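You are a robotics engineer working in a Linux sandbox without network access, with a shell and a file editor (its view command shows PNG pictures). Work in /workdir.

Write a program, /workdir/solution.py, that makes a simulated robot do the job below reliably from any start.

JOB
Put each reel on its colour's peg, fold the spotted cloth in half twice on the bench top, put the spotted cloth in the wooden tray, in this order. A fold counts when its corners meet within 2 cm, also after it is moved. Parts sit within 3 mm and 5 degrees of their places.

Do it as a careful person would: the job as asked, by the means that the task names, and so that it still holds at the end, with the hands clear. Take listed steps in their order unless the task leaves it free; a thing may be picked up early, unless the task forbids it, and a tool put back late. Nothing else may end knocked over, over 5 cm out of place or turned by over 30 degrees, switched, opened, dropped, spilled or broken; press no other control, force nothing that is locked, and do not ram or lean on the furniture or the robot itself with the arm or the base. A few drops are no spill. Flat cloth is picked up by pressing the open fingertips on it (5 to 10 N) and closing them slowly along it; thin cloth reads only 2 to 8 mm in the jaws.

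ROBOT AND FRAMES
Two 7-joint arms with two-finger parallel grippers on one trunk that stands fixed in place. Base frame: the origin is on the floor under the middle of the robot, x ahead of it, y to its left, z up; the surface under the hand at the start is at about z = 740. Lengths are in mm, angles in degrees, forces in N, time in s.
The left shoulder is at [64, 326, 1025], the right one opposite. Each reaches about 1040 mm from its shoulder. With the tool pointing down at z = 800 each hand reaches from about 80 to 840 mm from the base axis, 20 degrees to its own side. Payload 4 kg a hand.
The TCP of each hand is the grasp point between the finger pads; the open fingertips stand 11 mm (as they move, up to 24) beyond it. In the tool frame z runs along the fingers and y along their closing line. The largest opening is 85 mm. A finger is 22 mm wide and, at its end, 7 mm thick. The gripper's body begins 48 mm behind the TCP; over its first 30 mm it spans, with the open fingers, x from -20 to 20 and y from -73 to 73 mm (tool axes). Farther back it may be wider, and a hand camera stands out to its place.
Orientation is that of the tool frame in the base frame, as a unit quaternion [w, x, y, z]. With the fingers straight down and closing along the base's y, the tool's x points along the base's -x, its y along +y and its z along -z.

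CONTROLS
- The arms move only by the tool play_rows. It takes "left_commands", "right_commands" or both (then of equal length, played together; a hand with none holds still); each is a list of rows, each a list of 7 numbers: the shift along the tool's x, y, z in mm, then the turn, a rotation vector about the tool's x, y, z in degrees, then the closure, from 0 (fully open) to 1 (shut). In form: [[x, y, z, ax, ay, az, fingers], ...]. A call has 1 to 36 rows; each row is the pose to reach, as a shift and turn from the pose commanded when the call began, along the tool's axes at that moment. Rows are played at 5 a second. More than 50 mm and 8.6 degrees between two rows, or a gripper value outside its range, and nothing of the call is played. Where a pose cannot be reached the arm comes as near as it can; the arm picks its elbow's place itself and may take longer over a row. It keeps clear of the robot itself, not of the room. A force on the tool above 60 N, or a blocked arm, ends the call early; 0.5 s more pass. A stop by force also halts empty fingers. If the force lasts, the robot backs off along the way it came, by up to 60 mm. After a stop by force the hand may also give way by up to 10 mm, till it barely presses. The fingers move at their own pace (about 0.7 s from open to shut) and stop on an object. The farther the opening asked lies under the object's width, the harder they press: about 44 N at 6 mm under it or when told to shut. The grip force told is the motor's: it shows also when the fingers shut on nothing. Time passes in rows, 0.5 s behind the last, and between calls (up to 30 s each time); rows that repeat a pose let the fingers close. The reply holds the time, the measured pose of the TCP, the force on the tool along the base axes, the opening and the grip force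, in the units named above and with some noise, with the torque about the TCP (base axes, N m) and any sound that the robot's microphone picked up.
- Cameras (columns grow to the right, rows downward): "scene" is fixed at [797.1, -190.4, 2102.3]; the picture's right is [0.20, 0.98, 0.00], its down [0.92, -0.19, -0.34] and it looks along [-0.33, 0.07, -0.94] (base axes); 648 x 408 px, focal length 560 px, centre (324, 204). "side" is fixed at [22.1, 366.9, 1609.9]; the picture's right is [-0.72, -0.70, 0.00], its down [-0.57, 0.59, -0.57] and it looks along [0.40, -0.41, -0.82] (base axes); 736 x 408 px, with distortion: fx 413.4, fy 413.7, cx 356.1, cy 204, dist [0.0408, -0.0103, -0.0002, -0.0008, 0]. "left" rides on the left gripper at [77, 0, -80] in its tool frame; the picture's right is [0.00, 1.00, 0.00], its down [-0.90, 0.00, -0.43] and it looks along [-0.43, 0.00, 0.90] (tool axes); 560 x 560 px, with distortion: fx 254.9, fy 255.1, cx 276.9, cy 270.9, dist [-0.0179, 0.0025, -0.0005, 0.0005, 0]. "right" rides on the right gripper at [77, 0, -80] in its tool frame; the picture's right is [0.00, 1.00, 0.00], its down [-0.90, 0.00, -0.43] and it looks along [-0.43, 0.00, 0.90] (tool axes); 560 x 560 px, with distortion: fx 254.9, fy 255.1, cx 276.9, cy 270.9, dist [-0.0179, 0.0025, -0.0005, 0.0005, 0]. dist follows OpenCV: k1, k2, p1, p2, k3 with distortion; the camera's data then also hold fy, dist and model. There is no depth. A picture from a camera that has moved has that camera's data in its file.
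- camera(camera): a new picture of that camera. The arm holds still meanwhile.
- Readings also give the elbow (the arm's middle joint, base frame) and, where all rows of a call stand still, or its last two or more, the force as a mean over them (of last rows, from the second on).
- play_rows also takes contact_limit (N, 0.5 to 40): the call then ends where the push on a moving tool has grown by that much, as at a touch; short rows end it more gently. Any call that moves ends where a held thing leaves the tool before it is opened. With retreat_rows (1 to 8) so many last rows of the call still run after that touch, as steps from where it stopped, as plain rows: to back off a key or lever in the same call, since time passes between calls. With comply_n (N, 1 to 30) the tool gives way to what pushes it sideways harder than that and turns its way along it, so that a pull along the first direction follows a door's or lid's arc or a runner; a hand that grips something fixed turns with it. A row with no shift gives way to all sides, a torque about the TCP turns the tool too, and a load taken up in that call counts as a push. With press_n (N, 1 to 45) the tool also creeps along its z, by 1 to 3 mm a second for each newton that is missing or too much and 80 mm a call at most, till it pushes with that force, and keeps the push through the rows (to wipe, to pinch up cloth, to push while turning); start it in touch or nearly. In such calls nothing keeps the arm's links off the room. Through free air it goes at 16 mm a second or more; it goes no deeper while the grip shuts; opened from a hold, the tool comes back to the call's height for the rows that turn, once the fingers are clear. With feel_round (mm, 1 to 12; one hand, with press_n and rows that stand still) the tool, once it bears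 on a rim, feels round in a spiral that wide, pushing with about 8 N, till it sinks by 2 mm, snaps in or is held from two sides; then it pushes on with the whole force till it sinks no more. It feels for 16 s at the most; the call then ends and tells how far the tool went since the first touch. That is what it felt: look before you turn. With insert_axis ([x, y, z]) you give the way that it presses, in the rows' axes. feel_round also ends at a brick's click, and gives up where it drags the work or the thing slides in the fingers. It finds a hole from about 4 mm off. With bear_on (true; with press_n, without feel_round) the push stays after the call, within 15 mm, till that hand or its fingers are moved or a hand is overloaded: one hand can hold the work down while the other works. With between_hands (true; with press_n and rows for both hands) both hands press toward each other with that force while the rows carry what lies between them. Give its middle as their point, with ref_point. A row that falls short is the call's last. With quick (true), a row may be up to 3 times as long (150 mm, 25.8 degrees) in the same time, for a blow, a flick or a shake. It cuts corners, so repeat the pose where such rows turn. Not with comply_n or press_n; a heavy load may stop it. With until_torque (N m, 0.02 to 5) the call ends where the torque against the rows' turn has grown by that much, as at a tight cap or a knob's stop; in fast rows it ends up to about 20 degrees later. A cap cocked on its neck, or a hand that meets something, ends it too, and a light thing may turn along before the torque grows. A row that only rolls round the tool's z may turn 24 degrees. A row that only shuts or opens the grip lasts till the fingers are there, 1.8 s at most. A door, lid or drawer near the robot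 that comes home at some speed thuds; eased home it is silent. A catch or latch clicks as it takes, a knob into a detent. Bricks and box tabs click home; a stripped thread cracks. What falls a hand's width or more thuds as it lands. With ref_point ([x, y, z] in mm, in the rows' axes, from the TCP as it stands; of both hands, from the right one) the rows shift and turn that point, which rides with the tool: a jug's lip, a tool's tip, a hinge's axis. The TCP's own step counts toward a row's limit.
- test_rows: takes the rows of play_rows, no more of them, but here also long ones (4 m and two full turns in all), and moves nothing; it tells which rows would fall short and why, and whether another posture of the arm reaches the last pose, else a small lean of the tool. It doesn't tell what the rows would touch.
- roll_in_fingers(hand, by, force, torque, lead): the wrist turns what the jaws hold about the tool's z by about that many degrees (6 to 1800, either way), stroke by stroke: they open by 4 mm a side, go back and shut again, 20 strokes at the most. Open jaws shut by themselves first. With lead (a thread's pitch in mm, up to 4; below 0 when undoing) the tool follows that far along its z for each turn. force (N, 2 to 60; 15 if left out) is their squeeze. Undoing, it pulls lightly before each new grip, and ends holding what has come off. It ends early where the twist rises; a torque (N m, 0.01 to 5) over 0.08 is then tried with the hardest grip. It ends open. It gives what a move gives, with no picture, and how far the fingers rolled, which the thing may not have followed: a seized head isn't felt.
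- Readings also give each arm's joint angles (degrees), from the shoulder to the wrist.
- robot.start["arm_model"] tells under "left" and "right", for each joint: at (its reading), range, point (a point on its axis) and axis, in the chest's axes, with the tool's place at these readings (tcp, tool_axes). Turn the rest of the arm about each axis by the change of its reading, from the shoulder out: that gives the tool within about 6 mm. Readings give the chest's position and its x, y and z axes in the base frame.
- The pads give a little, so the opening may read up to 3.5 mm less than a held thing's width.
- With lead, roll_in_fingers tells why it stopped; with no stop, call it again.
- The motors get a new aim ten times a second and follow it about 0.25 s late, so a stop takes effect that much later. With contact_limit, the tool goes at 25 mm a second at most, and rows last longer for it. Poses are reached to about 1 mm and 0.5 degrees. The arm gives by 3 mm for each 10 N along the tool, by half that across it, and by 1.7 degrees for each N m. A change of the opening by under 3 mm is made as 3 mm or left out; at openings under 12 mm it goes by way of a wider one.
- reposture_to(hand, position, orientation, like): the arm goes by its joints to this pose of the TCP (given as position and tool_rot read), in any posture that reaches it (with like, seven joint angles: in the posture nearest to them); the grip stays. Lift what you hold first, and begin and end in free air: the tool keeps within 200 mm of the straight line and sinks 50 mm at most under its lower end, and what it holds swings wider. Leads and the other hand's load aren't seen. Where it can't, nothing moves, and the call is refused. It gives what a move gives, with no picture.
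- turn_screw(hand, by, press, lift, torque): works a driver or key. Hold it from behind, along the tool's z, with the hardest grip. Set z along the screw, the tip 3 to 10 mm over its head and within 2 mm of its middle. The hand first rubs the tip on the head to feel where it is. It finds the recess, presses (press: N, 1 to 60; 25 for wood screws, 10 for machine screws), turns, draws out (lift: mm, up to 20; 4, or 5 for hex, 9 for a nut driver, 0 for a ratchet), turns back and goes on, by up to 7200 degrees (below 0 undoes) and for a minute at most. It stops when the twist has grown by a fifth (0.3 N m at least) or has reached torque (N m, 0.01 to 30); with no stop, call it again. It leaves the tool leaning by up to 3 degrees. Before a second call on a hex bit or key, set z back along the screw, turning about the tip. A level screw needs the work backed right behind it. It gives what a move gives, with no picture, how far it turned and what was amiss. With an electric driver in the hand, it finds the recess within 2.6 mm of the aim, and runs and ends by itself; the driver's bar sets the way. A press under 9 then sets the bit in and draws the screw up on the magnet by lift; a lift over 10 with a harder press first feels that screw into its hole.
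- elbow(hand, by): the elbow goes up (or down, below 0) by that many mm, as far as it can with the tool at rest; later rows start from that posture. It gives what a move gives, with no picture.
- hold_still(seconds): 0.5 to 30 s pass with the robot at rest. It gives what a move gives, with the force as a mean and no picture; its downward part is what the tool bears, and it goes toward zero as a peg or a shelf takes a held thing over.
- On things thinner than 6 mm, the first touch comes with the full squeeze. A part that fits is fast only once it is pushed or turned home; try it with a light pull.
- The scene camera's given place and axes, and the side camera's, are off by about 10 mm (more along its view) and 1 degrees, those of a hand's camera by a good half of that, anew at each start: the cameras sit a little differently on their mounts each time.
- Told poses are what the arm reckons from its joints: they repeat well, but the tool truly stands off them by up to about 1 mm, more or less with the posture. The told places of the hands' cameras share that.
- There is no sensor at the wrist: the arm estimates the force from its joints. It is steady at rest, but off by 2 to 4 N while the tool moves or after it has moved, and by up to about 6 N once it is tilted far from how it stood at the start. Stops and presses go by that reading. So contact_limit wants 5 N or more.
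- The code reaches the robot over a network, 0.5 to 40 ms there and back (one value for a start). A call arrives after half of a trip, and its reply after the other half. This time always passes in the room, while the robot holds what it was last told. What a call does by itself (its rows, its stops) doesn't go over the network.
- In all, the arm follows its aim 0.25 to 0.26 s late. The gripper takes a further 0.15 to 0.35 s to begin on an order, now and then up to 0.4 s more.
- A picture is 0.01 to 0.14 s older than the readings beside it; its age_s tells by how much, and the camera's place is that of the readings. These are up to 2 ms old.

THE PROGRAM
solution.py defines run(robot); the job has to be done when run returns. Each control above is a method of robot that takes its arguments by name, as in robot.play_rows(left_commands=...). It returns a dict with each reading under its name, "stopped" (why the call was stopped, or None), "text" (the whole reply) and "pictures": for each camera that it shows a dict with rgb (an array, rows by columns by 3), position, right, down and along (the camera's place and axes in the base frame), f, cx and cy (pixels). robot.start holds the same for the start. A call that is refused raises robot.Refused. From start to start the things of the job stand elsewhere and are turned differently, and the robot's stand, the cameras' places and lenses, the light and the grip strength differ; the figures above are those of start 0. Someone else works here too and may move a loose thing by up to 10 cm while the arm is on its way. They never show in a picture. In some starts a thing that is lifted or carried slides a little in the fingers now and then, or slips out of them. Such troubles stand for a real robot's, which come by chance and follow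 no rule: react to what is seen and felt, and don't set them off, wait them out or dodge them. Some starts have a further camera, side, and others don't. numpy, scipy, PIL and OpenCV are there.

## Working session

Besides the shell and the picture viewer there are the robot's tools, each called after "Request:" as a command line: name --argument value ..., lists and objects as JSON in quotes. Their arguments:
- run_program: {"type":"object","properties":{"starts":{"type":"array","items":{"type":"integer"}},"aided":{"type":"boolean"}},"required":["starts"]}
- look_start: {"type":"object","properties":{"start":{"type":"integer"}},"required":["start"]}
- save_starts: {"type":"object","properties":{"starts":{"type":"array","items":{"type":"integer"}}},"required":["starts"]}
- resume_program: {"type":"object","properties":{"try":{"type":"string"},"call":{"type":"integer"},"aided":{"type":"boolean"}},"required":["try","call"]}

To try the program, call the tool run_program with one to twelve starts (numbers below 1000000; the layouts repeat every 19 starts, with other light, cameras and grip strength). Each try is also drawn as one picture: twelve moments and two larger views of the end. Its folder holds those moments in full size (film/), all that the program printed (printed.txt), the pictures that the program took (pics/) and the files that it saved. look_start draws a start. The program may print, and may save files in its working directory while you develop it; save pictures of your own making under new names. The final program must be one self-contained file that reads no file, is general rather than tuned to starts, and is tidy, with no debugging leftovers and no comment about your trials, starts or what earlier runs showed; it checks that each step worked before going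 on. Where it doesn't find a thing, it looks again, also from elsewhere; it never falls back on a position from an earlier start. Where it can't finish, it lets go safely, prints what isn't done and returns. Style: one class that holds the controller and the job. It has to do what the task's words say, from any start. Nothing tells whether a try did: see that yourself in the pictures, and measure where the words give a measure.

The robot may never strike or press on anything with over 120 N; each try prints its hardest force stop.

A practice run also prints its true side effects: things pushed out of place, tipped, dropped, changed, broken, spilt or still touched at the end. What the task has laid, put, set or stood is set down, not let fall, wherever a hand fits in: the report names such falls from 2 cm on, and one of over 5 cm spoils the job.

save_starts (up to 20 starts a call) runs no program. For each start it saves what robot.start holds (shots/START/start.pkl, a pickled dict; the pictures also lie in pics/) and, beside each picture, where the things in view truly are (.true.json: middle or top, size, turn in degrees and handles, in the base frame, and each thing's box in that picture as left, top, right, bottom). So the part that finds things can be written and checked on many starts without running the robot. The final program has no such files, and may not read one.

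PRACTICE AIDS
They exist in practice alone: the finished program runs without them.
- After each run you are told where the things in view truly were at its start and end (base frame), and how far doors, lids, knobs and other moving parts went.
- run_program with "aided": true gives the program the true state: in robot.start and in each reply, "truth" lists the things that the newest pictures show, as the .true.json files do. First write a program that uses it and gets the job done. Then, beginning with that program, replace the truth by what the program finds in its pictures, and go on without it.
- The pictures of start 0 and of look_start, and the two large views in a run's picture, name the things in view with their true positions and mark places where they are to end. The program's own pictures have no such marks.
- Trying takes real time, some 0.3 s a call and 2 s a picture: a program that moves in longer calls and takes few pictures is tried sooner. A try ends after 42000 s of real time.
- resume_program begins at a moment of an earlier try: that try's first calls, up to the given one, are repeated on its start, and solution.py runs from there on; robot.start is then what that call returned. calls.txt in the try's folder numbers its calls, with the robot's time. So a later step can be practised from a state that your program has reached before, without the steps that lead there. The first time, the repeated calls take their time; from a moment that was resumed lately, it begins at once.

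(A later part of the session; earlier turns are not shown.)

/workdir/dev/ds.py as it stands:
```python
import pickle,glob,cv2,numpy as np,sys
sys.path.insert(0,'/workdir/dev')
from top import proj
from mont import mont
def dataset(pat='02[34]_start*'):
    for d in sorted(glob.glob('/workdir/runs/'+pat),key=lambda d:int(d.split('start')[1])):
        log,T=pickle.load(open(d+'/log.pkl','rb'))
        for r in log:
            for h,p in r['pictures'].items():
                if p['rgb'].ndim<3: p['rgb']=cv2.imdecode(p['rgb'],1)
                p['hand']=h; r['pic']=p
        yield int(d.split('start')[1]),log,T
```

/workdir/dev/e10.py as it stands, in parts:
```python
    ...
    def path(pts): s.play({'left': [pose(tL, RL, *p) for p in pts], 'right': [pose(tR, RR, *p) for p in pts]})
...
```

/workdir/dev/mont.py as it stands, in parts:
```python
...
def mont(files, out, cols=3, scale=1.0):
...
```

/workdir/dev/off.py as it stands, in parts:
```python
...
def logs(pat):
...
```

```bash
cd /workdir; cat src/c_sight.py src/d_parts.py src/e_survey.py
```

```text
    # ------------------------------------------------------------------ cameras

    def snap(self, hand):
        view = dict(self.robot.camera(camera=hand)["pictures"][hand], hand=hand)
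        view["valid"] = self.clear_of_fingers(view, *self.measured(hand), self.width(hand))
        return view

    def clear_of_fingers(self, view, tcp, axes, opening):
        hidden = np.zeros(view["rgb"].shape[:2], np.uint8)
        inner, tip = opening / 2 - 7, np.interp(opening, *FINGER_REACH) + 5
        edges = ((inner, tip), (inner + 22, tip), (95, -45), (inner - 2, -25))
        for side in (-1, 1):
            finger = np.array([[x, side * y, z] for x in (-17, 17) for y, z in edges])
            pixels = self.project(view, tcp + finger @ axes.T).round().astype(np.int32)
            cv2.fillConvexPoly(hidden, cv2.convexHull(pixels), 1)
        hidden[np.flatnonzero(hidden.any(1))[0] + 130:] = 1
        hidden[[0, 1]] = hidden[:, [0, 1, -2, -1]] = 1
        return hidden == 0

    def look_from(self, hand, target):
        self.go({hand: target}, settle=2)
        return self.snap(hand)

    def look_down(self, hand, point, height, yaws, pitch=-7.0):
        """Views of a point of the bench from several sides. Where the way is barred, the arm changes its posture."""
        if abs(self.here(hand)[3] - yaws[0]) > abs(self.here(hand)[3] - yaws[-1]):
            yaws = yaws[::-1]
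        self.rise(hand)
        views = []
        for yaw in yaws:
            target = self.viewpoint(hand, point, height, yaw, pitch)
            if not self.can_reach({hand: target}):
                self.reposture(hand, target)
            views.append(self.look_from(hand, target))
        return views

    def lens(self, view):
        """The camera's place and axes, with the error of its mount taken out."""
        shift, turn = np.split(self.mount[view["hand"]], 2)
        axes = np.array([view["right"], view["down"], view["along"]])
        return view["position"] + shift @ axes, Rotation.from_rotvec(turn, degrees=True).as_matrix() @ axes

    def project(self, view, points):
        place, axes = self.lens(view)
        seen = (points - place) @ axes.T
        x, y = (np.clip(seen[..., i] / np.maximum(seen[..., 2], 1e-3), -2, 2) for i in range(2))
        k1, k2, p1, p2, _ = view["dist"]
        r2 = x * x + y * y
        bend = 1 + k1 * r2 + k2 * r2 * r2
        return np.stack([view["cx"] + view["f"] * (x * bend + 2 * p1 * x * y + p2 * (r2 + 2 * x * x)),
                         view["cy"] + view["fy"] * (y * bend + 2 * p2 * x * y + p1 * (r2 + 2 * y * y))], axis=-1)

    def rays(self, view, pixels):
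        matrix = np.array([[view["f"], 0, view["cx"]], [0, view["fy"], view["cy"]], [0, 0, 1]])
        ideal = cv2.undistortPoints(np.array(pixels, float).reshape(-1, 1, 2), matrix, np.array(view["dist"]))[:, 0]
        return unit(np.c_[ideal, np.ones(len(ideal))] @ self.lens(view)[1])

    def on_level(self, view, pixels, z):
        place, rays = self.lens(view)[0], self.rays(view, pixels)
        return place + rays * ((z - place[2]) / rays[:, 2:])

    def colours_at(self, view, points):
        """The colours seen at a grid of points, and which of them are in view and clear of the fingers."""
        u, v = np.moveaxis(self.project(view, points).astype(np.float32), -1, 0)
        rgb = cv2.remap(view["rgb"].astype(np.float32), u, v, cv2.INTER_LINEAR, borderMode=cv2.BORDER_REPLICATE)
        return rgb, cv2.remap(view["valid"].astype(np.uint8), u, v, cv2.INTER_NEAREST) > 0

    def plan(self, view, middle, half, z):
        """The view as seen from straight above, a pixel a millimetre: its points, colours and valid pixels."""
        x, y = np.mgrid[-half:half, -half:half]
        points = np.stack([x + middle[0], y + middle[1], np.full(x.shape, z)], axis=-1)
        return points, *self.colours_at(view, points)

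    def calibrate(self, views):
        """Find how the hand cameras sit on their mounts, from the cloth's spots seen from several sides."""
        known = max((v["spots"] for v in views), key=len)
        tracks = []
        for view in views:
            match = match_spots(known, view["spots"], least=25)
            if match:
                places = np.c_[view["spots"][match[3], :2], np.full(len(match[3]), CLOTH_Z)]
                tracks.append((view, match[2], self.project(view, places)))
        if min(sum(view["hand"] == hand for view, _, _ in tracks) for hand in HANDS) < 3:
            return False
        spot = np.concatenate([track[1] for track in tracks])

        def scatter(mounts):
            self.mount = dict(zip(HANDS, np.split(mounts, 2)))
            places = np.concatenate([self.on_level(view, pixels, CLOTH_Z)[:, :2] for view, _, pixels in tracks])
            means = np.stack([np.bincount(spot, c)[spot] for c in places.T], axis=1) / np.bincount(spot)[spot, None]
            return np.r_[(places - means).ravel(), mounts * np.tile([0.05] * 3 + [0.5] * 3, 2)]

        mounts = least_squares(scatter, np.zeros(12)).x
        mounts = least_squares(scatter, mounts, loss="cauchy", f_scale=0.3).x
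        self.dbg = np.median(np.abs(scatter(mounts)))
        return np.median(np.abs(scatter(mounts))) < 0.6

    # ------------------------------------------------------------------ seeing the cloth

    def find_spots(self, view, middle, half, z=CLOTH_Z):
        """The cloth's spots as x, y and radius; the radius of a brown one is negative."""
        points, rgb, valid = self.plan(view, middle, half, z)
        if valid.sum() < 1000:
            return np.zeros((0, 3))
        tint = blueness(rgb)
        light = rgb.sum(2)
        ground = valid & (light > np.percentile(light[valid], 50))
        tint -= np.percentile(tint[ground], 75)
        spots = []
        for sign, limit in ((-1, 0.3), (1, 0.35)):
            labels, _ = ndimage.label((sign * tint > limit) | ~valid)
            for index, box in enumerate(ndimage.find_objects(labels), 1):
                blob = labels[box] == index
                if 30 < blob.sum() < 1100 and valid[box][blob].all():
                    places = points[box][blob][:, :2]
                    short, long = np.sqrt(np.linalg.eigvalsh(np.cov(places.T)))
                    if long < 2.2 * short and 4 * np.pi * short * long < 1.15 * blob.sum():
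                        spots.append([*places.mean(0), sign * np.sqrt(blob.sum() / np.pi)])
        if len(spots) < 4:
            return np.zeros((0, 3))
        spots = np.array(spots)
        tree = cKDTree(spots[:, :2])
        _, groups = connected_components(tree.sparse_distance_matrix(tree, 48.0))
        return spots[groups == np.bincount(groups).argmax()]

    def outline(self, view, spots, z=CLOTH_Z):
        """The points of the cloth's outline around some of its spots, as far as it is in view."""
        points, rgb, valid = self.plan(view, spots[:, :2].mean(0), 320, z)
        tint = blueness(rgb)
        hull = cv2.convexHull((spots[:, 1::-1] - points[0, 0, 1::-1]).round().astype(np.int32))
        core = cv2.fillConvexPoly(np.zeros(tint.shape, np.uint8), hull, 1) > 0
        away = ndimage.distance_transform_edt(~core)
        tint -= np.percentile(tint[core & valid], 65)
        plain = ndimage.binary_erosion(valid & (tint > -0.24) & (tint < 0.16), iterations=4)
        cloth = local_level(tint, plain & (away < 6), 25)
        wood = local_level(tint, plain & (away > 40) & (away < 70), 35)
        mask = (tint > (cloth + np.minimum(wood, cloth - 0.05)) / 2) & (tint < 0.3) & (away < 45) | core
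        mask = ndimage.binary_opening(ndimage.binary_fill_holes(mask | ~valid & (away < 45)), iterations=2)
        contours, _ = cv2.findContours(mask.astype(np.uint8), cv2.RETR_EXTERNAL, cv2.CHAIN_APPROX_NONE)
        columns, rows = max(contours, key=cv2.contourArea)[:, 0].T
        clear = ndimage.binary_erosion(valid & (away < 45), iterations=4)[rows, columns]
        return points[rows[clear], columns[clear]]

    def corner_of(self, outline, near, directions):
        """Where the two edges meet that leave a corner in about these directions; None if they aren't seen."""
        inward = unit(directions.sum(0))
        outline = outline[np.linalg.norm(outline - near, axis=1) < 70]
        if len(outline) < 40:
            return None
        tip = outline[np.argmin(outline @ inward)]
        distance = np.linalg.norm(outline - tip, axis=1)
        side = np.argmax((outline - tip) @ directions.T, axis=1)
        edges = [outline[(distance > 4) & (distance < 28) & (side == k)] for k in range(2)]
        if min(map(len, edges)) < 15:
            return None
        origins, lines = map(np.array, zip(*map(fitted_line, edges)))
        if np.abs(np.sum(lines * directions, axis=1)).min() < 0.85:
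            return None
        return meeting_point(origins, lines)[0] - 0.7 * inward

    def corner_from(self, views, outlines, near, directions):
        """A corner of the cloth in space, where the views' lines of sight to it meet; NaN if they don't."""
        found = [(self.lens(view)[0], self.corner_of(outline, near, directions)) for view, outline in zip(views, outlines)]
        found = np.array([pair for pair in found if pair[1] is not None])
        while len(found) >= 3:
            corner, misses = meeting_point(found[:, 0], unit(found[:, 1] - found[:, 0]))
            if misses.max() < 2.5:
                return corner
            found = np.delete(found, misses.argmax(), axis=0)
        return np.full(3, np.nan)

    def learn_cloth(self, views):
        """The flat cloth's spots, outline and corners (near left, near right, far right, far left); or None."""
        for view in views:
            view["spots"] = self.find_spots(view, self.cloth_middle, 300)
        views = [view for view in views if len(view["spots"]) > 25]
        spots = max((view["spots"] for view in views), key=len)
        outlines = [self.outline(view, view["spots"]) for view in views]
        ahead = heading(wrap(cv2.minAreaRect(spots[:, :2].astype(np.float32))[2], 90))
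        corners = []
        for a, b in ((-1, 1), (-1, -1), (1, -1), (1, 1)):
            sides = np.array([a * ahead, b * across(ahead)])
            near = at_height(spots[np.argmax(spots[:, :2] @ sides.sum(0)[:2])], CLOTH_Z) + 12 * sides.sum(0)
            corners.append(at_height(self.corner_from(views, outlines, near, -sides), CLOTH_Z))
        corners = whole_corners(np.array(corners))
        return None if corners is None else Cloth(spots, np.concatenate(outlines), corners)

    # ------------------------------------------------------------------ seeing the reels and the stand

    def maps(self, view):
        if "maps" not in view:
            view["maps"] = colour_maps(view["rgb"].astype(np.float32), view["valid"])
        return view["maps"]

    def agreement(self, shape, views, places, turns):
        """For each pose of a shape: the score of its surface in the views, and the best score it could have."""
        points = places[:, None] + shape[:, :3] @ turns.transpose(0, 2, 1)
        normals = shape[:, 3:6] @ turns.transpose(0, 2, 1)
        area, channel, gain, cost = shape[:, 6:].T
        score, most = np.zeros((2, len(places)))
        for view in views:
            u, v = np.moveaxis(self.project(view, points).astype(np.float32), -1, 0)
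            seen = cv2.remap(view["valid"].astype(np.uint8), u, v, cv2.INTER_NEAREST)
            weight = area * seen * np.sum(normals * unit(self.lens(view)[0] - places)[:, None], axis=2).clip(0)
            values = cv2.remap(self.maps(view), u, v, cv2.INTER_LINEAR)[:, np.arange(len(shape)), channel.astype(int)]
            score += np.sum(weight * (gain * values - cost), axis=1)
            most += weight @ (gain - cost).clip(0)
        return score, most

    def fit(self, shape, views, place, turn, spread, rounds=12):
        """Shift and turn a shape till it agrees best with the views; spread is in mm and degrees, base axes."""
        rng = np.random.default_rng(0)
        mean, covariance = np.zeros(6), np.diag(np.square(spread))
        for _ in range(rounds):
            tries = np.r_[[mean], rng.multivariate_normal(mean, covariance, 119)]
            turns = Rotation.from_rotvec(tries[:, 3:], degrees=True) * turn
            score, most = self.agreement(shape, views, place + tries[:, :3], turns.as_matrix())
            best = tries[np.argsort(-score)[:16]]
            covariance = 0.25 * covariance + 0.75 * (best - mean).T @ (best - mean) / len(best)
            mean = best.mean(0)
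        place, turn = place + mean[:3], Rotation.from_rotvec(mean[3:], degrees=True) * turn
        score, most = self.agreement(shape, views, place[None], turn.as_matrix()[None])
        return Part(place, turn, score[0], score[0] / max(most[0], 300))

    def likely_places(self, views, channel, middle, half, z):
        """Where on a level the views agree on a patch of a colour of about a reel's size."""
        x, y = np.mgrid[-half:half:2, -half:half:2]
        points = np.stack([x + middle[0], y + middle[1], np.full(x.shape, z)], axis=-1)
        votes = np.zeros(x.shape)
        for view in views:
            u, v = np.moveaxis(self.project(view, points).astype(np.float32), -1, 0)
            colour = cv2.remap(self.maps(view)[..., channel] * view["valid"], u, v, cv2.INTER_LINEAR)
            votes += (blurred(colour, 4) - 2.6 * blurred(colour, 14)).clip(0)
        places = []
        while len(places) < 3 and votes.max() > 0.08:
            places.append(points[np.unravel_index(votes.argmax(), votes.shape)])
            votes[np.linalg.norm(points - places[-1], axis=2) < 30] = 0
        return places

    def best_fit(self, shape, views, guesses, spread, keep=2):
        """Fit a shape from the most promising of some poses."""
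        places, turns = zip(*guesses)
        score, _ = self.agreement(shape, views, np.array(places), np.array([t.as_matrix() for t in turns]))
        fits = [self.fit(shape, views, places[k], turns[k], spread, 16) for k in np.argsort(-score)[:keep]]
        return max(fits, key=lambda part: part.score)

    def find_stand(self, views, middle):
        """The stand, upright or tipped, with its x from the first colour's peg to the last one's; or None."""
        spots = [self.likely_places(views, k, middle, 400, DISC_Z) for k in range(4)]
        guesses = []
        for k, n in combinations(range(4), 2):
            for a, b in product(spots[k], spots[n]):
                if abs(np.linalg.norm(b - a) - (n - k) * PEG_PITCH) < 14:
                    for roll in (0, -90, 90):
                        turn = Rotation.from_euler("ZX", [bearing(b - a), roll], degrees=True)
                        place = (a + b) / 2 + (2 - (k + n) / 2) * PEG_PITCH * unit(b - a)
                        guesses.append((place + bool(roll) * (8 * Z - 10 * turn.apply(Z)), turn))
        if not guesses:
            return None
        stand = self.best_fit(stand_shape(), views, guesses, [4, 4, 4, 6, 2, 2], keep=3)
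        return stand if stand.fit > 0.2 else None

    def without_stand(self, view):
        """The view with the discs and pegs blanked, since they have the reels' colours."""
        self.maps(view)
        hidden = np.zeros(view["valid"].shape, np.uint8)
        for k, (radius, top) in product(range(5), ((21, 0), (6, PEG_LENGTH + 2))):
            points = [[(k - 2) * PEG_PITCH, 0, z] + radius * heading(a) for z in (0, top) for a in range(0, 360, 20)]
            pixels = self.project(view, self.stand.place + self.stand.turn.apply(points))
            cv2.fillConvexPoly(hidden, cv2.convexHull(pixels.round().astype(np.int32)), 1)
        return dict(view, valid=view["valid"] & (hidden == 0))

    def settled(self, colour, views, reel):
        """Refit a reel that nearly stands or lies on the bench or the board as doing so exactly."""
        axis = reel.turn.apply(Z) * np.sign(reel.turn.apply(Z)[2])
        if axis[2] > np.cos(np.radians(20)):
            axis, height, spin = Z, REEL_LENGTH / 2, 0
        elif axis[2] < np.sin(np.radians(11)):
            axis, height, spin = flat(axis), REEL_RADIUS, 3
        else:
            return reel._replace(turn=standing_on(axis))
        z = min((BENCH_Z + height, BOARD_Z + height), key=lambda z: abs(z - reel.place[2] - 1))
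        place = at_height(reel.place, z) if abs(z - reel.place[2]) < 6 else reel.place
        return self.fit(reel_shape(colour), views, place, standing_on(axis), [2, 2, 0, 0, 0, spin], 10)

    def plausible(self, views, reel):
        """Whether a fitted reel matches the views, at a height where it can rest, with pale wood around it."""
        halo = ring(34, 0, 24, Z, 1000, DARK, -1, -1)
        pale, _ = self.agreement(halo, views, at_height(reel.place, BENCH_Z)[None], np.eye(3)[None])
        seen, _ = self.agreement(halo * ([1] * 8 + [0, 1]), views, at_height(reel.place, BENCH_Z)[None], np.eye(3)[None])
        return reel.fit > 0.28 and BENCH_Z + 8 < reel.place[2] < BENCH_Z + 70 and pale[0] > 0.6 * max(seen[0], 900)

    def find_reel(self, colour, views, middle, half):
        """A loose reel, standing or lying, with its z along the bore; or None."""
        shape, reels = reel_shape(colour), []
        turns = [Rotation.identity(), *(standing_on(heading(a)) for a in range(0, 180, 20))]
        shifts = [np.array(s) for s in product((-10, -5, 0, 5, 10), (-10, -5, 0, 5, 10), (-6, 0, 7))]
        for place in self.likely_places(views, COLOURS.index(colour), middle, half, BENCH_Z + 21):
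            for some in (turns[:1], turns[1:]):
                guesses = [(place + shift, turn) for shift in shifts for turn in some]
                reels.append(self.best_fit(shape, views, guesses, [3, 3, 3, 7, 7, 7], keep=1))
        reels = [reel for reel in reels if self.plausible(views, reel)]
        return self.settled(colour, views, max(reels, key=lambda reel: reel.fit * reel.score)) if reels else None

    def find_tray(self, views, middle):
        """The tray's rim, with its x along its longer sides; or None."""
        turns = [Rotation.from_euler("z", yaw, degrees=True) for yaw in (-20, 0, 20)]
        guesses = [(at_height(middle + [x, y, 0], TRAY_Z), turn)
                   for x, y in product(range(-210, 211, 15), repeat=2) for turn in turns]
        tray = self.best_fit(tray_shape(), views, guesses, [8, 8, 0, 0, 0, 6])
        return tray if tray.fit > 0.45 else None

    # ------------------------------------------------------------------ getting to know the bench

    def park(self, hand):
        """Take a hand up and out to its own side."""
        side = SIDE[hand]
        start = self.here(hand)
        up = pose(at_height(start, max(start[2], BENCH_Z + 200)), *start[3:6])
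        aside = pose([400, self.cloth_middle[1] + side * 420, BENCH_Z + 250], side * 90)
        self.go({hand: [self.within_reach(hand, up), self.within_reach(hand, aside)]})

    def find_cloth(self):
        """Set both arms up over the bench and look for the cloth's middle."""
        for hand in HANDS:
            self.reposture(hand, self.viewpoint(hand, (420, 330 * SIDE[hand]), 420, 60 * SIDE[hand]))
        for hand, point in (("right", (480, -230)), ("right", (480, -480)), ("left", (480, 100)), ("left", (480, 400))):
            view = self.look_from(hand, self.viewpoint(hand, point, 430, 60 * SIDE[hand]))
            spots = self.find_spots(view, point, 420)
            if len(spots) > 25:
                return at_height((spots.min(0) + spots.max(0)) / 2, CLOTH_Z)
        raise self.Trouble("the spotted cloth is nowhere to be seen")

    def study_cloth(self):
        """Look at the flat cloth from all sides with both hands: this calibrates the cameras and measures it."""
        for attempt in range(3):
            self.cloth_middle = self.find_cloth()
            views = []
            for hand in ("right", "left"):
                for yaw, pitch, height, x, y in CLOTH_VIEWS:
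                    point = self.cloth_middle + [x, y * SIDE[hand], 0]
                    target = self.viewpoint(hand, point, height + 15 * attempt, yaw * SIDE[hand], pitch)
                    views.append(self.look_from(hand, target))
                    views[-1]["spots"] = self.find_spots(views[-1], self.cloth_middle, 330)
                if hand == "right":
                    self.park(hand)
            self.cloth = self.calibrate(views) and self.learn_cloth(views)
            if self.cloth:
                self.cloth_middle = self.cloth.corners.mean(0)
                return
        raise self.Trouble("the cloth could not be measured")
```

```bash
cd /workdir; cat dev/dbg.py dev/lib.py dev/x_w.py dev/ed.py dev/emb.py dev/pk2.py dev/all.py dev/keys.py mk.sh; ls; ls tries | tail -30
```

```text
import pickle, time
np.set_printoptions(precision=1, suppress=True, linewidth=200)
class Dbg(Job):
    "logs pictures and compares with the truth"
    def __init__(s, robot):
        if 'arm_model' not in robot.start: robot.start['arm_model'] = {h: {'point': [0, [60, 330 * SIDE[h], 0]]} for h in HANDS}
        super().__init__(robot); s.T = {}; s.log = []; s.take(robot.start)
    def take(s, r):
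        s.now = {t['name'].replace(' waxed thread reel', ''): t for t in r.get('truth') or []}; s.T.update(s.now)
    def snap(s, hand):
        r = s.robot.camera(camera=hand); s.take(r)
        view = dict(r["pictures"][hand], hand=hand); view["valid"] = s.clear_of_fingers(view, *s.measured(hand), s.width(hand))
        s.log.append(dict({k: v for k, v in view.items() if k != 'valid'}, rgb=cv2.imencode('.png', view['rgb'])[1], truth=s.now, tcp=s.measured(hand), width=s.width(hand), clock=s.state['clock']))
        return view
    def play(s, paths, **k):
        stop = Job.play(s, paths, **k); import sys
        s.__dict__.setdefault('trace', []).append((sys._getframe(2).f_code.co_name, {h: (s.here(h), s.state[h + '_joint angles'], s.width(h)) for h in HANDS}, stop, s.state['clock']))
        return stop
    def dump(s):
        pickle.dump(dict(trace=s.__dict__.get('trace'), log=s.log, mount=s.mount, cloth=tuple(getattr(s, 'cloth', None) or ())), open('log.pkl', 'wb'))
    def err(s, c, part):
        if part is None: return 'NONE'
        if c not in s.T: return str(part.place)
        return f"{part.place - s.T[c]['centre']} {np.degrees(np.arccos(min(1,abs(part.turn.apply(Z)[2])))):.0f}/{s.T[c]['tilt']} {part.fit:.2f}"
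def setup(robot, w=85):
    s = Dbg(robot); s.aim['left'] = pose([0,0,0], 90, opening=w); s.aim['right'] = pose([0,0,0], -90, opening=w); s.note = lambda *a: None
    for h in HANDS: s.aim[h] = s.here(h)
    def st(tag):
        s.take(robot.camera(camera='scene')); T = s.T['spotted cloth']; C = np.array(T['own_corners']).astype(int)
        g = max(np.linalg.norm(a - b) for a, b in combinations(C, 2))
        print(tag, round(g), str((C[[0, 2, 3]] - C[1]).tolist()).replace(' ', ''), C[1], int(T['top_z'] - 740)); return C, np.array(T['corners'])
    return s, st
def top(s, C, back=(60, -70)):
    s.go({'left': [moved(s.here('left'), Z * 60), pose([450, 200, 1000], 90)]})
    s.rise('right'); s.look_from('right', s.viewpoint('right', C[1] + [*back, 0], 190, -90))
def holder(s):
    def tip(h):
        p, R = s.measured(h); return p + R[:, 2] * 24 - R[:, 0] * 11
    ends = {h: at_height(tip(h), 740) for h in HANDS}
    middle, half = (ends["left"] + ends["right"]) / 2, np.linalg.norm(ends["left"] - ends["right"]) / 2
    def follow(way, spread=0, **options):
        s.go({"left": [corner_pose(point + (half + spread) * heading(yaw), yaw, -SECOND_TILT) for point, yaw in way],
              "right": [corner_pose(point - half * heading(yaw), yaw - 180, -12) for point, yaw in way]}, **options)
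    return middle, half, bearing(ends["left"] - ends["right"]), follow
def grab(s, grips, shift={}):
    s.go({h: [moved(g, Z * 90), moved(g, Z * 22)] for h, g in grips.items()}, settle=1)
    s.touch_down(grips)
    s.play({hand: moved(s.here(hand), shift.get(hand, 0), opening=0) for hand in grips}, least=6, press_n=7)
    for _ in range(3):
        s.go({hand: moved(s.here(hand), Z * 2, 0) for hand in grips}, settle=3)
        if min(s.state[hand + "_grip_force"] for hand in grips) > 9: break
def gap(s, turn=0, n=2):
    C = truth(s)[0]; g = max(np.linalg.norm(a - b) for a, b in combinations(C, 2))
    return f"G{g:.0f}{I(carried(C[[0, 2, 3]] - C[1], np.exp(-1j * np.radians(turn)), 0)[:, :n])}"
def truth(s):
    s.take(s.robot.camera(camera='scene')); T = s.T['spotted cloth']; return np.array(T['own_corners']), np.array(T['corners'])
def I(a): return str(np.array(a).round().astype(int).tolist()).replace(' ', '')
def restore(s):
    s.mount = {h: np.array(m) for h, m in EMB['mount'].items()}; s.cloth = Cloth(*map(np.array, EMB['cloth'])); s.reels = {}
    s.stand = Part(np.array(EMB['stand']), Rotation.identity(), 0, 0); s.tray = Part(np.array(EMB['tray']), Rotation.identity(), 0, 0)
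    s.take(s.robot.camera(camera='scene')); s.cloth_middle = np.array(s.T['spotted cloth']['centre'])
class W(Dbg):
    def gap(s, turn=0):
        C = truth(s)[0]; g = max(np.linalg.norm(a - b) for a, b in combinations(C, 2))
        return f"G{g:.0f}{I(carried(C[[0, 2, 3]] - C[1], np.exp(-1j * np.radians(turn)), 0)[:, :2])}"
    def note(s, tag, *a):
        p = lambda *t: print(*t, end=' ')
        if tag == 'hold': s.ws.append(min(a[0]))
        if tag == 'snap': s.snap('right')
        if tag == 'fold1': C = truth(s)[0]; p('F1' + I((C[[1, 2]] - C[[0, 3]])[:, :2]))
        if tag == 'drag': C = truth(s)[0]; p('e' + I((C[[2, 3]] - a[1].corners[3])[:, :2]))
        if tag == 'packet': p(s.gap(bearing(a[1])))
        if tag == 'nose': s.snap('right'); p('N', s.width('left'), s.width('right'), s.gap(bearing(a[0])))
        if tag == 'trail' and globals().get('RES'): s.snap('right'); p(s.gap(bearing(a[0])))
    def put_reels(s):
        if globals().get('REELS', 0): Job.put_reels(s)
    def set_down(s):
        import sys, traceback; e = sys.exc_info()[1]
        if e: print([f.name + str(f.lineno) for f in traceback.extract_tb(e.__traceback__)[1:-1]], [l[:200] for l in s.state['text'].split('\n') if 'reach' in l])
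        if globals().get('HALT', 1) and 'not where' not in str(e): raise SystemExit
        Job.set_down(s)
def run(robot):
    s = W(robot); s.ws = []
    if 'VARIANTS' in globals():
        key = round(float(np.dot(robot.start['pictures']['scene']['position'], [1, 3, 7])), 1)
        v = VARIANTS[KEYS.get(key, 0) % len(VARIANTS)]; print(str(v).replace("'", '').replace(' ', ''), end=' '); globals().update(v)
    try:
        if globals().get('RES'):
            s.aim['left'] = pose([0,0,0], 90, opening=s.width('left')); s.aim['right'] = pose([0,0,0], -90, opening=s.width('right'))
            for h in HANDS: s.aim[h] = s.here(h)
            restore(s); exec(RES)
        else: s.work()
    except SystemExit: pass
    finally: s.dump(); print('wmin', min(s.ws, default=0))
import re
def sub(f, a, b):
    s = open(f).read(); assert s.count(a) == 1, (f, a, s.count(a)); open(f, 'w').write(s.replace(a, b))
def method(f, name, text):
    s = open(f).read(); m = re.search(r'^    def %s\(.*?(?=^    def |^    # ---|^def |\Z)' % name, s, flags=re.S | re.M); assert m, name
    tail = s[m.end():]; open(f, 'w').write(s[:m.start()] + (text.strip('\n') + ('\n\n' if tail else '\n') if text else '') + tail)
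H, T, B, C, D, E, F, G, M = ('/workdir/src/' + n + '.py' for n in 'a_head a_tools b_motion c_sight d_parts e_survey f_reels g_cloth h_main'.split())
import sys,pickle,base64,numpy as np
L=pickle.load(open(f'/workdir/runs/{sys.argv[1]}/log.pkl','rb')); T={}
for v in L['log']: T.update(v['truth'])
c=[np.array(a) for a in L['cloth']]; c[1]=c[1][::2]
print('EMB =',dict(mount={h:np.round(m,3).tolist() for h,m in L['mount'].items()},cloth=[np.round(a,1).tolist() for a in c],stand=T['reel stand']['centre'],tray=T['wooden tray']['centre'],yaw=T['wooden tray'].get('yaw',T['wooden tray'].get('turn'))))
import sys; sys.path.insert(0,'/workdir/dev')
from off import *
from mont import mont
def over(s,v,half=125,sc=1.6):
    C=np.array(v['truth']['spotted cloth']['own_corners']); m=np.array(v['truth']['spotted cloth']['centre'])
    P,rgb,valid=s.plan(v,m,half,m[2]); im=cv2.resize(((rgb-30)*1.3).clip(0,255).astype(np.uint8)[:,:,::-1],None,fx=sc,fy=sc,interpolation=cv2.INTER_CUBIC)
    px=lambda p:tuple(((p[1::-1]-P[0,0,1::-1]+.5)*sc).astype(int).tolist())
    for k,p in enumerate(C): cv2.putText(im,str(k),px(p),0,0.4,(255,0,0),1); cv2.circle(im,px(p),1,(255,0,0),-1)
    return im
ims=[]
for n,s,L in logs(sys.argv[1]):
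    ok=[v for v in L if 'spotted cloth' in v['truth'] and np.ptp(np.array(v['truth']['spotted cloth']['own_corners']),axis=0).max()<90 and 960<v['position'][2]<1000 and v['hand']=='right' and v['width']>10]
    for i in eval(sys.argv[2]):
        if -len(ok)<=i<len(ok): im=over(s,ok[i]); cv2.putText(im,f'{n}:{i}',(330,390),0,0.5,(0,0,255),1); ims.append(im)
mont(ims,'/workdir/view/a.png',int(sys.argv[3]) if len(sys.argv)>3 else 4,1)
import sys; sys.path.insert(0,'/workdir/dev')
from off import *
from mont import mont
ims=[v['rgb'][60:460,80:480,::-1].copy() for n,s,L in logs(sys.argv[1]) for v in L]
if len(sys.argv)>2: ims=[ims[i] for i in eval(sys.argv[2])]
mont(ims,'/workdir/view/a.png',4,1)
import sys,pickle,numpy as np
print('KEYS =',{round(float(np.dot(pickle.load(open(f'/workdir/shots/{n}/start.pkl','rb'))['pictures']['scene']['position'],[1,3,7])),1):i for i,n in enumerate(sys.argv[1:])})
#!/bin/bash
# usage: mk.sh experiment [extra python]
cd /workdir; cat src/*.py dev/dbg.py dev/lib.py dev/$1.py > solution.py; echo "$2" >> solution.py; python3 -m py_compile solution.py
__pycache__
dev
exp
mk.sh
pics
runs
shots
solution.py
src
start0
viewls: cannot access 'tries': No such file or directory
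```

```bash
cd /workdir; cat src/f_reels.py; cat dev/off.py dev/mont.py; ls runs | tail -22; ls runs/082_start5; ls runs/082_start5/film
```

```text
    # ------------------------------------------------------------------ the reels

    def seat(self, colour):
        """The middle of a reel that sits on its peg."""
        return self.stand.place + self.stand.turn.apply([(COLOURS.index(colour) - 2) * PEG_PITCH, 0, REEL_LENGTH / 2])

    def views_around(self, point, height):
        return self.look_down("left", point, height, (270, 180, 90), 14)

    def locate_stand(self):
        for offset in ((-30, 300), (0, 450), (150, 300), (-150, 300), (0, -400)):
            middle = self.cloth_middle + [*offset, 0]
            self.stand = self.find_stand(self.look_down("left", middle, 330, (240, 120), 5), middle)
            if self.stand:
                return
        raise self.Trouble("the reel stand is nowhere to be seen")

    def is_seated(self, colour, views):
        shape = reel_shape(colour)
        reel = self.fit(shape[shape[:, 2] > 5], views, self.seat(colour), self.stand.turn, [1, 1, 0.5, 0, 0, 0], 4)
        return reel.fit > 0.4 and np.linalg.norm(reel.place - self.seat(colour)) < 5

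    def survey_stand(self):
        """Note the stand's pose and which reels sit on their pegs. Gives the views."""
        views = self.views_around(self.stand.place + 55 * Y, 250)
        self.seated = [colour for colour in COLOURS if self.is_seated(colour, views)]
        if not self.seated:
            self.stand = self.find_stand(views, self.stand.place) or self.stand
        empty = [colour for colour in COLOURS if colour not in self.seated]
        if len(empty) > 2:
            self.stand = self.fit(stand_shape(empty), views, self.stand.place, self.stand.turn, [2, 2, 2, 4, 1, 1], 16)
        return views

    def survey_reels(self):
        """Note where the reels are that don't sit on their pegs."""
        views = [self.without_stand(view) for view in self.survey_stand()]
        self.reels = {colour: self.find_reel(colour, views, self.stand.place + 70 * Y, 260)
                      for colour in COLOURS if colour not in self.seated}

    def clearance(self, target, ignored=None):
        """How far the gripper at a pose keeps from the bench, the board, the pegs and the reels."""
        points = target[:3] + hand_surface(target[6]) @ attitude(*target[3:6]).T
        local = self.stand.turn.inv().apply(points - self.stand.place)
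        over_board = np.all(np.abs(points[:, :2] - self.stand.place[:2] - [0, 40]) < [145, 90], axis=1)
        gaps = [4 + points[:, 2] - np.where(over_board, BOARD_Z, BENCH_Z),
                np.linalg.norm((np.abs(local - [0, 0, -7]) - [120, 20, 7]).clip(0), axis=1)]
        bodies = [(reel.place, reel.turn, REEL_RADIUS) for colour, reel in self.reels.items() if reel and colour != ignored]
        bodies += [(self.seat(colour), self.stand.turn, REEL_RADIUS if colour in self.seated else 4) for colour in COLOURS]
        for place, turn, radius in bodies:
            local = turn.inv().apply(points - place)
            gaps.append(np.hypot((np.linalg.norm(local[:, :2], axis=1) - radius).clip(0),
                                 (np.abs(local[:, 2]) - REEL_LENGTH / 2).clip(0)))
        return min(gap.min() for gap in gaps)

    def comfortable(self, hand, target):
        """Whether the arm is neither cramped nor stretched at a pose and above it."""
        lengths = [np.linalg.norm(self.stretch(hand, moved(target, Z * z))) for z in (0, 90)]
        return 268 < min(lengths) and max(lengths) < 720

    def best_pose(self, choices, ignored=None):
        """Of (pose, drawback) pairs, the left hand's reachable pose with the best clearance less drawback."""
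        rated = [(min(self.clearance(target, ignored), 12) - drawback, target)
                 for target, drawback in choices if self.comfortable("left", target)]
        for rating, target in sorted(rated, key=lambda pair: -pair[0])[:8]:
            if self.clearance(target, ignored) > 1 and self.can_reach({"left": [moved(target, Z * 90), target]}):
                return target
        raise self.Trouble("no room for the hand")

    def grip_for(self, colour):
        """A standing reel is taken by its top, a lying one aslant so that it can be turned upright."""
        reel = self.reels[colour]
        axis = reel.turn.apply(Z)
        if abs(axis[2]) > 0.75:
            yaws = range(-20, 300, 10) if axis[2] > 0.99 else (bearing(axis) + np.array([70, 90, 270, 290])) % 360
            return self.best_pose([(pose(reel.place + 16 * axis, yaw, pitch, opening=46), abs(yaw - 180) / 60 + abs(pitch) / 4)
                                   for yaw in yaws for pitch in (0, -12, 12, -24, 24)], colour)
        yaws = (bearing(axis) + np.array([0, 180]) + 40) % 360 - 40
        return self.best_pose([(corner_pose(reel.place - 11 * Z - 6 * np.sign(pitch) * heading(yaw), yaw, pitch, opening=44), drawback)
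                               for yaw in yaws for pitch, drawback in ((32, 0), (-50, 2), (24, 4), (-42, 6))], colour)

    def still_there(self, colour, view):
        reel = self.reels[colour]
        again = self.fit(reel_shape(colour), [self.without_stand(view)], reel.place, reel.turn, [2, 2, 0, 0, 0, 0], 8)
        self.note("again", colour, again)
        return again.fit > 0.3 and np.linalg.norm(again.place - reel.place) < 4

    def pick(self, colour):
        """Grip a reel, and note its place and axis in the tool's frame."""
        grip, reel = self.grip_for(colour), self.reels[colour]
        self.rise("left")
        self.go({"left": pose(at_height(grip, CARRY_Z), *grip[3:6])})
        if not self.still_there(colour, self.look_from("left", moved(grip, Z * 48, FULL_OPENING))):
            raise self.Trouble(f"the {colour} reel has moved")
        self.go({"left": moved(grip, Z * 42)}, settle=2)
        if self.play({"left": grip}, step=6, contact_limit=10):
            raise self.Trouble(f"the hand met something on its way to the {colour} reel")
        self.go({"left": moved(grip, opening=24)}, settle=1)
        if not self.holds_reel():
            raise self.Trouble(f"the {colour} reel was missed")
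        tcp, axes = self.measured("left")
        self.held = (reel.place - tcp) @ axes * [1, 0, 1], unit(reel.turn.apply(Z) @ axes * [1, 0, 1])

    def holds_reel(self):
        return 25.5 < self.width("left") < 33

    def upright_pose(self, middle, yaw, opening=24):
        """The hand's pose that holds the reel upright with its middle at a point."""
        offset, axis = self.held
        pitch = np.clip(wrap(np.degrees(np.arctan2(axis[0], axis[2])), 180), -54, 34)
        return pose(middle - attitude(yaw, pitch) @ offset, yaw, pitch, opening=opening)

    def carry_reel(self, target):
        self.rise("left")
        self.go({"left": [pose(at_height(target, CARRY_Z), *target[3:]), target]}, settle=1)
        if not self.holds_reel():
            raise self.Trouble("the reel slipped out of the fingers")

    def release(self, opening=44):
        start = self.here("left")
        self.go({"left": moved(start, opening=opening)}, settle=1)
        self.go({"left": moved(start, Z * 45, opening)}, step=15)

    def stand_up(self, colour):
        """Stand the held reel on a free place of the bench."""
        here = self.here("left")
        choices = []
        for x, y in product((-90, -30, 30, 90, 150), (165, 215)):
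            middle = at_height(self.stand.place + [x, y, 0], BENCH_Z + REEL_LENGTH / 2)
            others = [np.linalg.norm(reel.place - middle) for c, reel in self.reels.items() if reel and c != colour]
            if min(others, default=99) > 62 and self.comfortable("left", pose(middle + 16 * Z)):
                way = np.linalg.norm(middle - here[:3]) / 200
                choices += [(self.upright_pose(middle, yaw, 44), way + abs(yaw - here[3]) / 60)
                            for yaw in range(-20, 300, 20)]
        target = moved(self.best_pose(choices, colour), opening=24)
        self.carry_reel(moved(target, Z * 16))
        self.play({"left": moved(target, Z * -8)}, step=2, contact_limit=6)
        tcp, axes = self.measured("left")
        self.release()
        place = at_height(tcp + axes @ self.held[0], BENCH_Z + REEL_LENGTH / 2)
        self.reels[colour] = Part(place, Rotation.identity(), 0, 0)

    def set_on_peg(self, colour):
        """Lower the held reel onto its peg. Where it meets the peg's tip, lift it and try a little to the side."""
        row = bearing(self.stand.turn.apply(X))
        choices = [(self.upright_pose(self.seat(colour), (row + yaw + 40) % 360 - 40, 40), abs(yaw - 180) / 60)
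                   for yaw in (0, 20, 140, 160, 180, 200, 220)]
        target = moved(self.best_pose(choices, colour), opening=24)
        self.carry_reel(moved(target, Z * (PEG_LENGTH + 5)))
        self.note("carried", colour, self.held)
        for k, shift in enumerate(PEG_SEARCH):
            trial = moved(target, attitude(target[3]) @ [shift.real, shift.imag, 0])
            self.go({"left": pose(at_height(trial, self.here("left")[2]), *trial[3:])}, settle=1)
            stop = self.play({"left": moved(trial, Z * -7)}, step=2.5, contact_limit=6)
            if not stop or not self.holds_reel():
                break
            if self.here("left")[2] < target[2] + PEG_LENGTH / 2:
                self.note("inserted", colour, (k, self.here("left")[:3] - target[:3]))
                self.release(40)
                self.seated.append(colour)
                del self.reels[colour]
                return
            self.go({"left": moved(self.here("left"), Z * 4)})
        raise self.Trouble(f"the {colour} reel does not go onto its peg")

    def put_reel(self, colour):
        try:
            self.pick(colour)
            if abs(self.reels[colour].turn.apply(Z)[2]) > 0.99:
                self.set_on_peg(colour)
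            else:
                self.stand_up(colour)
        except self.Trouble:
            if self.aim["left"][6] < 30 and self.holds_reel():
                self.stand_up(colour)
            raise

    def right_stand(self):
        """Take a stand that lies on its side by its middle peg, and turn it up onto the place where its base was."""
        axis = self.stand.turn.apply(Z)
        peg, base = self.stand.place + 18 * axis, self.stand.place - 14 * axis
        yaw = (bearing(axis) + 220) % 360 - 40
        grip = corner_pose(peg - 8 * Z - 3 * heading(yaw), yaw, 34, opening=22)
        self.rise("left")
        self.go({"left": [pose(at_height(grip, CARRY_Z), *grip[3:]), moved(grip, Z * 42)]}, settle=2)
        if self.play({"left": grip}, step=6, contact_limit=10):
            raise self.Trouble("the hand met something on its way to the stand")
        self.go({"left": moved(grip, opening=0)}, settle=1)
        tcp, axes = self.measured("left")
        way = []
        for angle in np.radians(np.linspace(0, 88, 9)):
            point = at_height(peg + (base - peg) * np.sin(angle), BOARD_Z + 10 + 20 * np.cos(angle) + 32 * np.sin(angle))
            pitch = grip[4] - np.degrees(angle)
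            way.append(pose(point - attitude(yaw, pitch) @ ((peg - tcp) @ axes), yaw, pitch, opening=0))
        self.go({"left": way}, step=6, turn=5)
        self.play({"left": moved(way[-1], Z * -14)}, step=2, contact_limit=6)
        self.release(22)

    def nudge_stand(self):
        """Push a stand that rides on a rail of its frame toward its low side, so that it drops in."""
        row, axis = self.stand.turn.apply([X, Z])
        push = across(row) * np.sign(across(row) @ axis)
        start = tip_pose(at_height(self.stand.place - 38 * push, BOARD_Z + 9), bearing(push) % 360, opening=70)
        self.rise("left")
        self.go({"left": [pose(at_height(start, CARRY_Z), *start[3:]), moved(start, Z * 30)]}, settle=1)
        if not self.play({"left": start}, step=6, contact_limit=10):
            self.play({"left": moved(start, 17 * push)}, step=2, contact_limit=10)
        self.go({"left": moved(start, Z * 60)}, step=15)

    def draw_cloth_clear(self):
        """Slide the cloth along its diagonal, away from the stand."""
        corner = min(self.cloth.corners, key=lambda corner: np.linalg.norm(corner - self.stand.place))
        way = unit(self.cloth_middle - corner)
        start = tip_pose(at_height(self.cloth_middle + 130 * way, BENCH_Z), bearing(way), opening=60)
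        self.park("left")
        self.go({"right": [moved(start, Z * 120), moved(start, Z * 22)]})
        self.touch_down({"right": start})
        self.play({"right": moved(self.here("right"), 48 * way)}, step=4, press_n=7)
        self.go({"right": moved(self.here("right"), Z * 100)}, step=20)
        self.park("right")

    def seat_stand(self):
        """A stand that is out of its frame is put back, once the cloth is out from under it."""
        for attempt in range(4):
            self.survey_stand()
            lean = np.degrees(np.arccos(self.stand.turn.apply(Z)[2]))
            self.note("lean", lean)
            if lean < 4:
                return
            if attempt == 0:
                self.draw_cloth_clear()
            elif lean > 45:
                self.right_stand()
            else:
                self.nudge_stand()

    def put_reels(self):
        for _ in range(14):
            try:
                self.survey_reels()
                if not self.reels:
                    return
                found = [colour for colour, reel in self.reels.items() if reel] or self.search_reels()
                for colour in sorted(found, key=lambda colour: self.reels[colour].place[1]):
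                    self.put_reel(colour)
            except self.Trouble as trouble:
                print(f"Trying again: {trouble}.")
        raise self.Trouble("not all reels are on their pegs")

    def search_reels(self):
        """Look farther afield for reels that were not seen around the stand. Gives the colours found."""
        for offset in ((0, 220), (0, -150), (220, 50), (-100, 50), (0, -350)):
            middle = self.stand.place + [*offset, 0]
            views = [self.without_stand(view) for view in self.views_around(middle, 230)]
            self.reels = {colour: self.find_reel(colour, views, middle, 200) for colour in self.reels}
            if any(self.reels.values()):
                return [colour for colour, reel in self.reels.items() if reel]
        raise self.Trouble(f"the {' and '.join(self.reels)} reel is nowhere to be seen")
import sys,glob,time; sys.path.insert(0,'/workdir/dev')
from ds import *
exec(''.join(open(f).read() for f in sorted(glob.glob('/workdir/src/*.py'))))
np.set_printoptions(precision=1, suppress=True, linewidth=170)
def job():
    s=Job.__new__(Job); s.mount={h:np.zeros(6) for h in HANDS}; return s
def view_of(r):
    v=dict(r['pic']); h=v['hand']; w,x,y,z=r['state'][h+'_tool_rot']
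    v['tcp']=np.array(r['state'][h+'_position']); v['tool']=Rotation.from_quat([x,y,z,w]).as_matrix()
    v['valid']=job().clear_of_fingers(v,v['tcp'],v['tool'],r['state'][h+'_width']); return v
def logs(pat):
    for d in sorted(glob.glob('/workdir/runs/'+pat),key=lambda d:(d.split('/')[-1][:3],int(d.split('start')[1]))):
        try: L=pickle.load(open(d+'/log.pkl','rb'))
        except FileNotFoundError: continue
        s=job(); s.mount=L['mount']
        if L['cloth']: s.cloth=Cloth(*L['cloth']); s.cloth_middle=s.cloth.corners.mean(0)
        for v in L['log']:
            v['rgb']=cv2.imdecode(v['rgb'],1); v['valid']=s.clear_of_fingers(v,*v['tcp'],v['width'])
        yield int(d.split('start')[1]),s,L['log']
def draw(s,v,P,im=None,col=(255,0,0),r=1):
    im=v['rgb'][:,:,::-1].copy() if im is None else im
    for p in s.project(v,np.atleast_2d(P)): cv2.circle(im,tuple(p.round().astype(int).tolist()),r,col,-1)
    return im
import sys, cv2, numpy as np, glob, os
def mont(files, out, cols=3, scale=1.0):
    ims=[]
    for f in files:
        im=cv2.imread(f) if isinstance(f,str) else f
        if scale!=1: im=cv2.resize(im,None,fx=scale,fy=scale,interpolation=cv2.INTER_AREA if scale<1 else cv2.INTER_CUBIC)
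        if isinstance(f,str): cv2.putText(im,os.path.basename(f)[:-4],(5,18),0,0.55,(255,255,255),2)
        ims.append(im)
    H=max(i.shape[0] for i in ims);W=max(i.shape[1] for i in ims)
    ims=[cv2.copyMakeBorder(i,0,H-i.shape[0],0,W-i.shape[1],0) for i in ims]
    cols=min(cols,len(ims))
    while len(ims)%cols: ims.append(np.zeros_like(ims[0]))
    cv2.imwrite(out,np.vstack([np.hstack(ims[k:k+cols]) for k in range(0,len(ims),cols)]))
if __name__=='__main__':
    mont(sys.argv[3:],'/workdir/view/a.png',int(sys.argv[1]),float(sys.argv[2]))
072_start18
072_start3
072_start5
073_start0
073_start1
073_start15
073_start18
073_start3
073_start5
074_start5
075_start5
076_start5
077_start5
078_start0
078_start1
078_start15
078_start18
078_start3
079_start5
080_start5
081_start5
082_start5
calls.txt
film
film.png
log.pkl
pics
printed.txt
solution.py
00_149s.png
01_159s.png
02_163s.png
03_183s.png
04_202s.png
05_213s.png
06_236s.png
07_236s.png
08_242s.png
09_257s.png
10_272s.png
11_299s.png
```

```bash
cd /workdir; cat runs/082_start5/printed.txt; cat > dev/t6.py <<'E'
import sys; sys.path.insert(0,'/workdir/dev')
from off import *
from mont import mont
for n,s,L in logs('082_start5'):
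    ims=[]
    for i,v in enumerate(L):
        T=v['truth']; print(i,v['hand'],v['position'].round() if hasattr(v['position'],'round') else v['position'],round(v['width'],1),T.get('spotted cloth',{}).get('centre'),T.get('wooden tray',{}).get('centre'))
        im=v['rgb'][:,:,::-1].copy(); cv2.putText(im,str(i),(5,25),0,0.9,(0,0,255),2); ims.append(im)
    mont(ims[11:17],'/workdir/view/a.png',3,0.9)
E
python3 dev/t6.py
```

```text
G13[[-12,-5],[-4,-11],[-3,-5]] G13[[-11,-6],[-2,-11],[-2,-5]] N 3.2 3.2 G13[[-12,-4],[-4,-11],[-4,-5]] G13[[-12,-4],[-5,-11],[-4,-6]] G23[[-3,-6],[4,-13],[2,-7]] G14[[-12,-4],[-3,-12],[-2,-6]] G14[[-12,-5],[-3,-12],[-3,-6]] Trying again: the tray is nowhere to be seen.
[] []
wmin 3.2
0 right [ 383. -538. 1141.] 85.2 [528.0, -176.0, 745.0] [329.0, -539.0, 752.0]
1 right [ 385. -539. 1140.] 85.2 [528.0, -176.0, 745.0] [329.0, -539.0, 752.0]
2 right [ 529. -175.  979.] 85.2 [528.0, -176.0, 745.0] [329.0, -539.0, 752.0]
3 right [ 527. -176.  980.] 85.2 [528.0, -176.0, 745.0] [329.0, -539.0, 752.0]
4 right [ 384. -539. 1141.] 85.2 [345.0, -113.0, 745.0] [329.0, -539.0, 752.0]
5 right [ 385. -538. 1139.] 85.2 [345.0, -113.0, 745.0] [329.0, -539.0, 752.0]
6 right [ 352. -110.  980.] 85.2 [345.0, -113.0, 745.0] [329.0, -539.0, 752.0]
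7 right [ 352. -111.  980.] 85.2 [345.0, -113.0, 745.0] None
8 left [ 490. -131.  904.] 85.2 [345.0, -113.0, 745.0] [329.0, -539.0, 752.0]
9 right [ 401. -261.  859.] 54.0 [357.0, -131.0, 760.0] [329.0, -539.0, 752.0]
10 right [ 401. -204.  859.] 54.0 [357.0, -131.0, 760.0] [329.0, -539.0, 752.0]
11 right [ 412. -222.  848.] 3.2 [359.0, -136.0, 760.0] [329.0, -539.0, 752.0]
12 right [ 412. -408.  828.] 3.2 [350.0, -311.0, 757.0] [329.0, -539.0, 752.0]
13 right [ 406. -562.  855.] 3.2 [343.0, -465.0, 781.0] [329.0, -539.0, 752.0]
14 right [ 404. -651.  843.] 3.6 [343.0, -570.0, 761.0] [329.0, -539.0, 752.0]
15 right [ 385. -539. 1139.] 85.2 [344.0, -576.0, 751.0] [329.0, -539.0, 752.0]
16 right [ 384. -540. 1141.] 85.2 [344.0, -576.0, 751.0] [329.0, -539.0, 752.0]
17 right [ 329. -528.  980.] 85.2 [344.0, -576.0, 751.0] [329.0, -539.0, 752.0]
18 right [ 351. -553.  980.] 85.2 [344.0, -576.0, 751.0] [329.0, -539.0, 752.0]
19 right [ 383. -540. 1139.] 84.8 [336.0, -123.0, 754.0] None
20 right [ 384. -539. 1140.] 84.8 [336.0, -123.0, 754.0] None
21 right [ 484. -439. 1140.] 84.8 [336.0, -123.0, 754.0] None
22 right [ 484. -439. 1140.] 84.8 [336.0, -123.0, 754.0] [326.0, -176.0, 752.0]
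23 right [ 323. -659. 1140.] 84.8 [336.0, -123.0, 754.0] None
24 right [ 325. -659. 1140.] 84.8 [336.0, -123.0, 754.0] None
25 right [ 568. -548. 1140.] 84.8 [336.0, -123.0, 754.0] None
26 right [ 635. -590. 1140.] 84.8 [336.0, -123.0, 754.0] None
```

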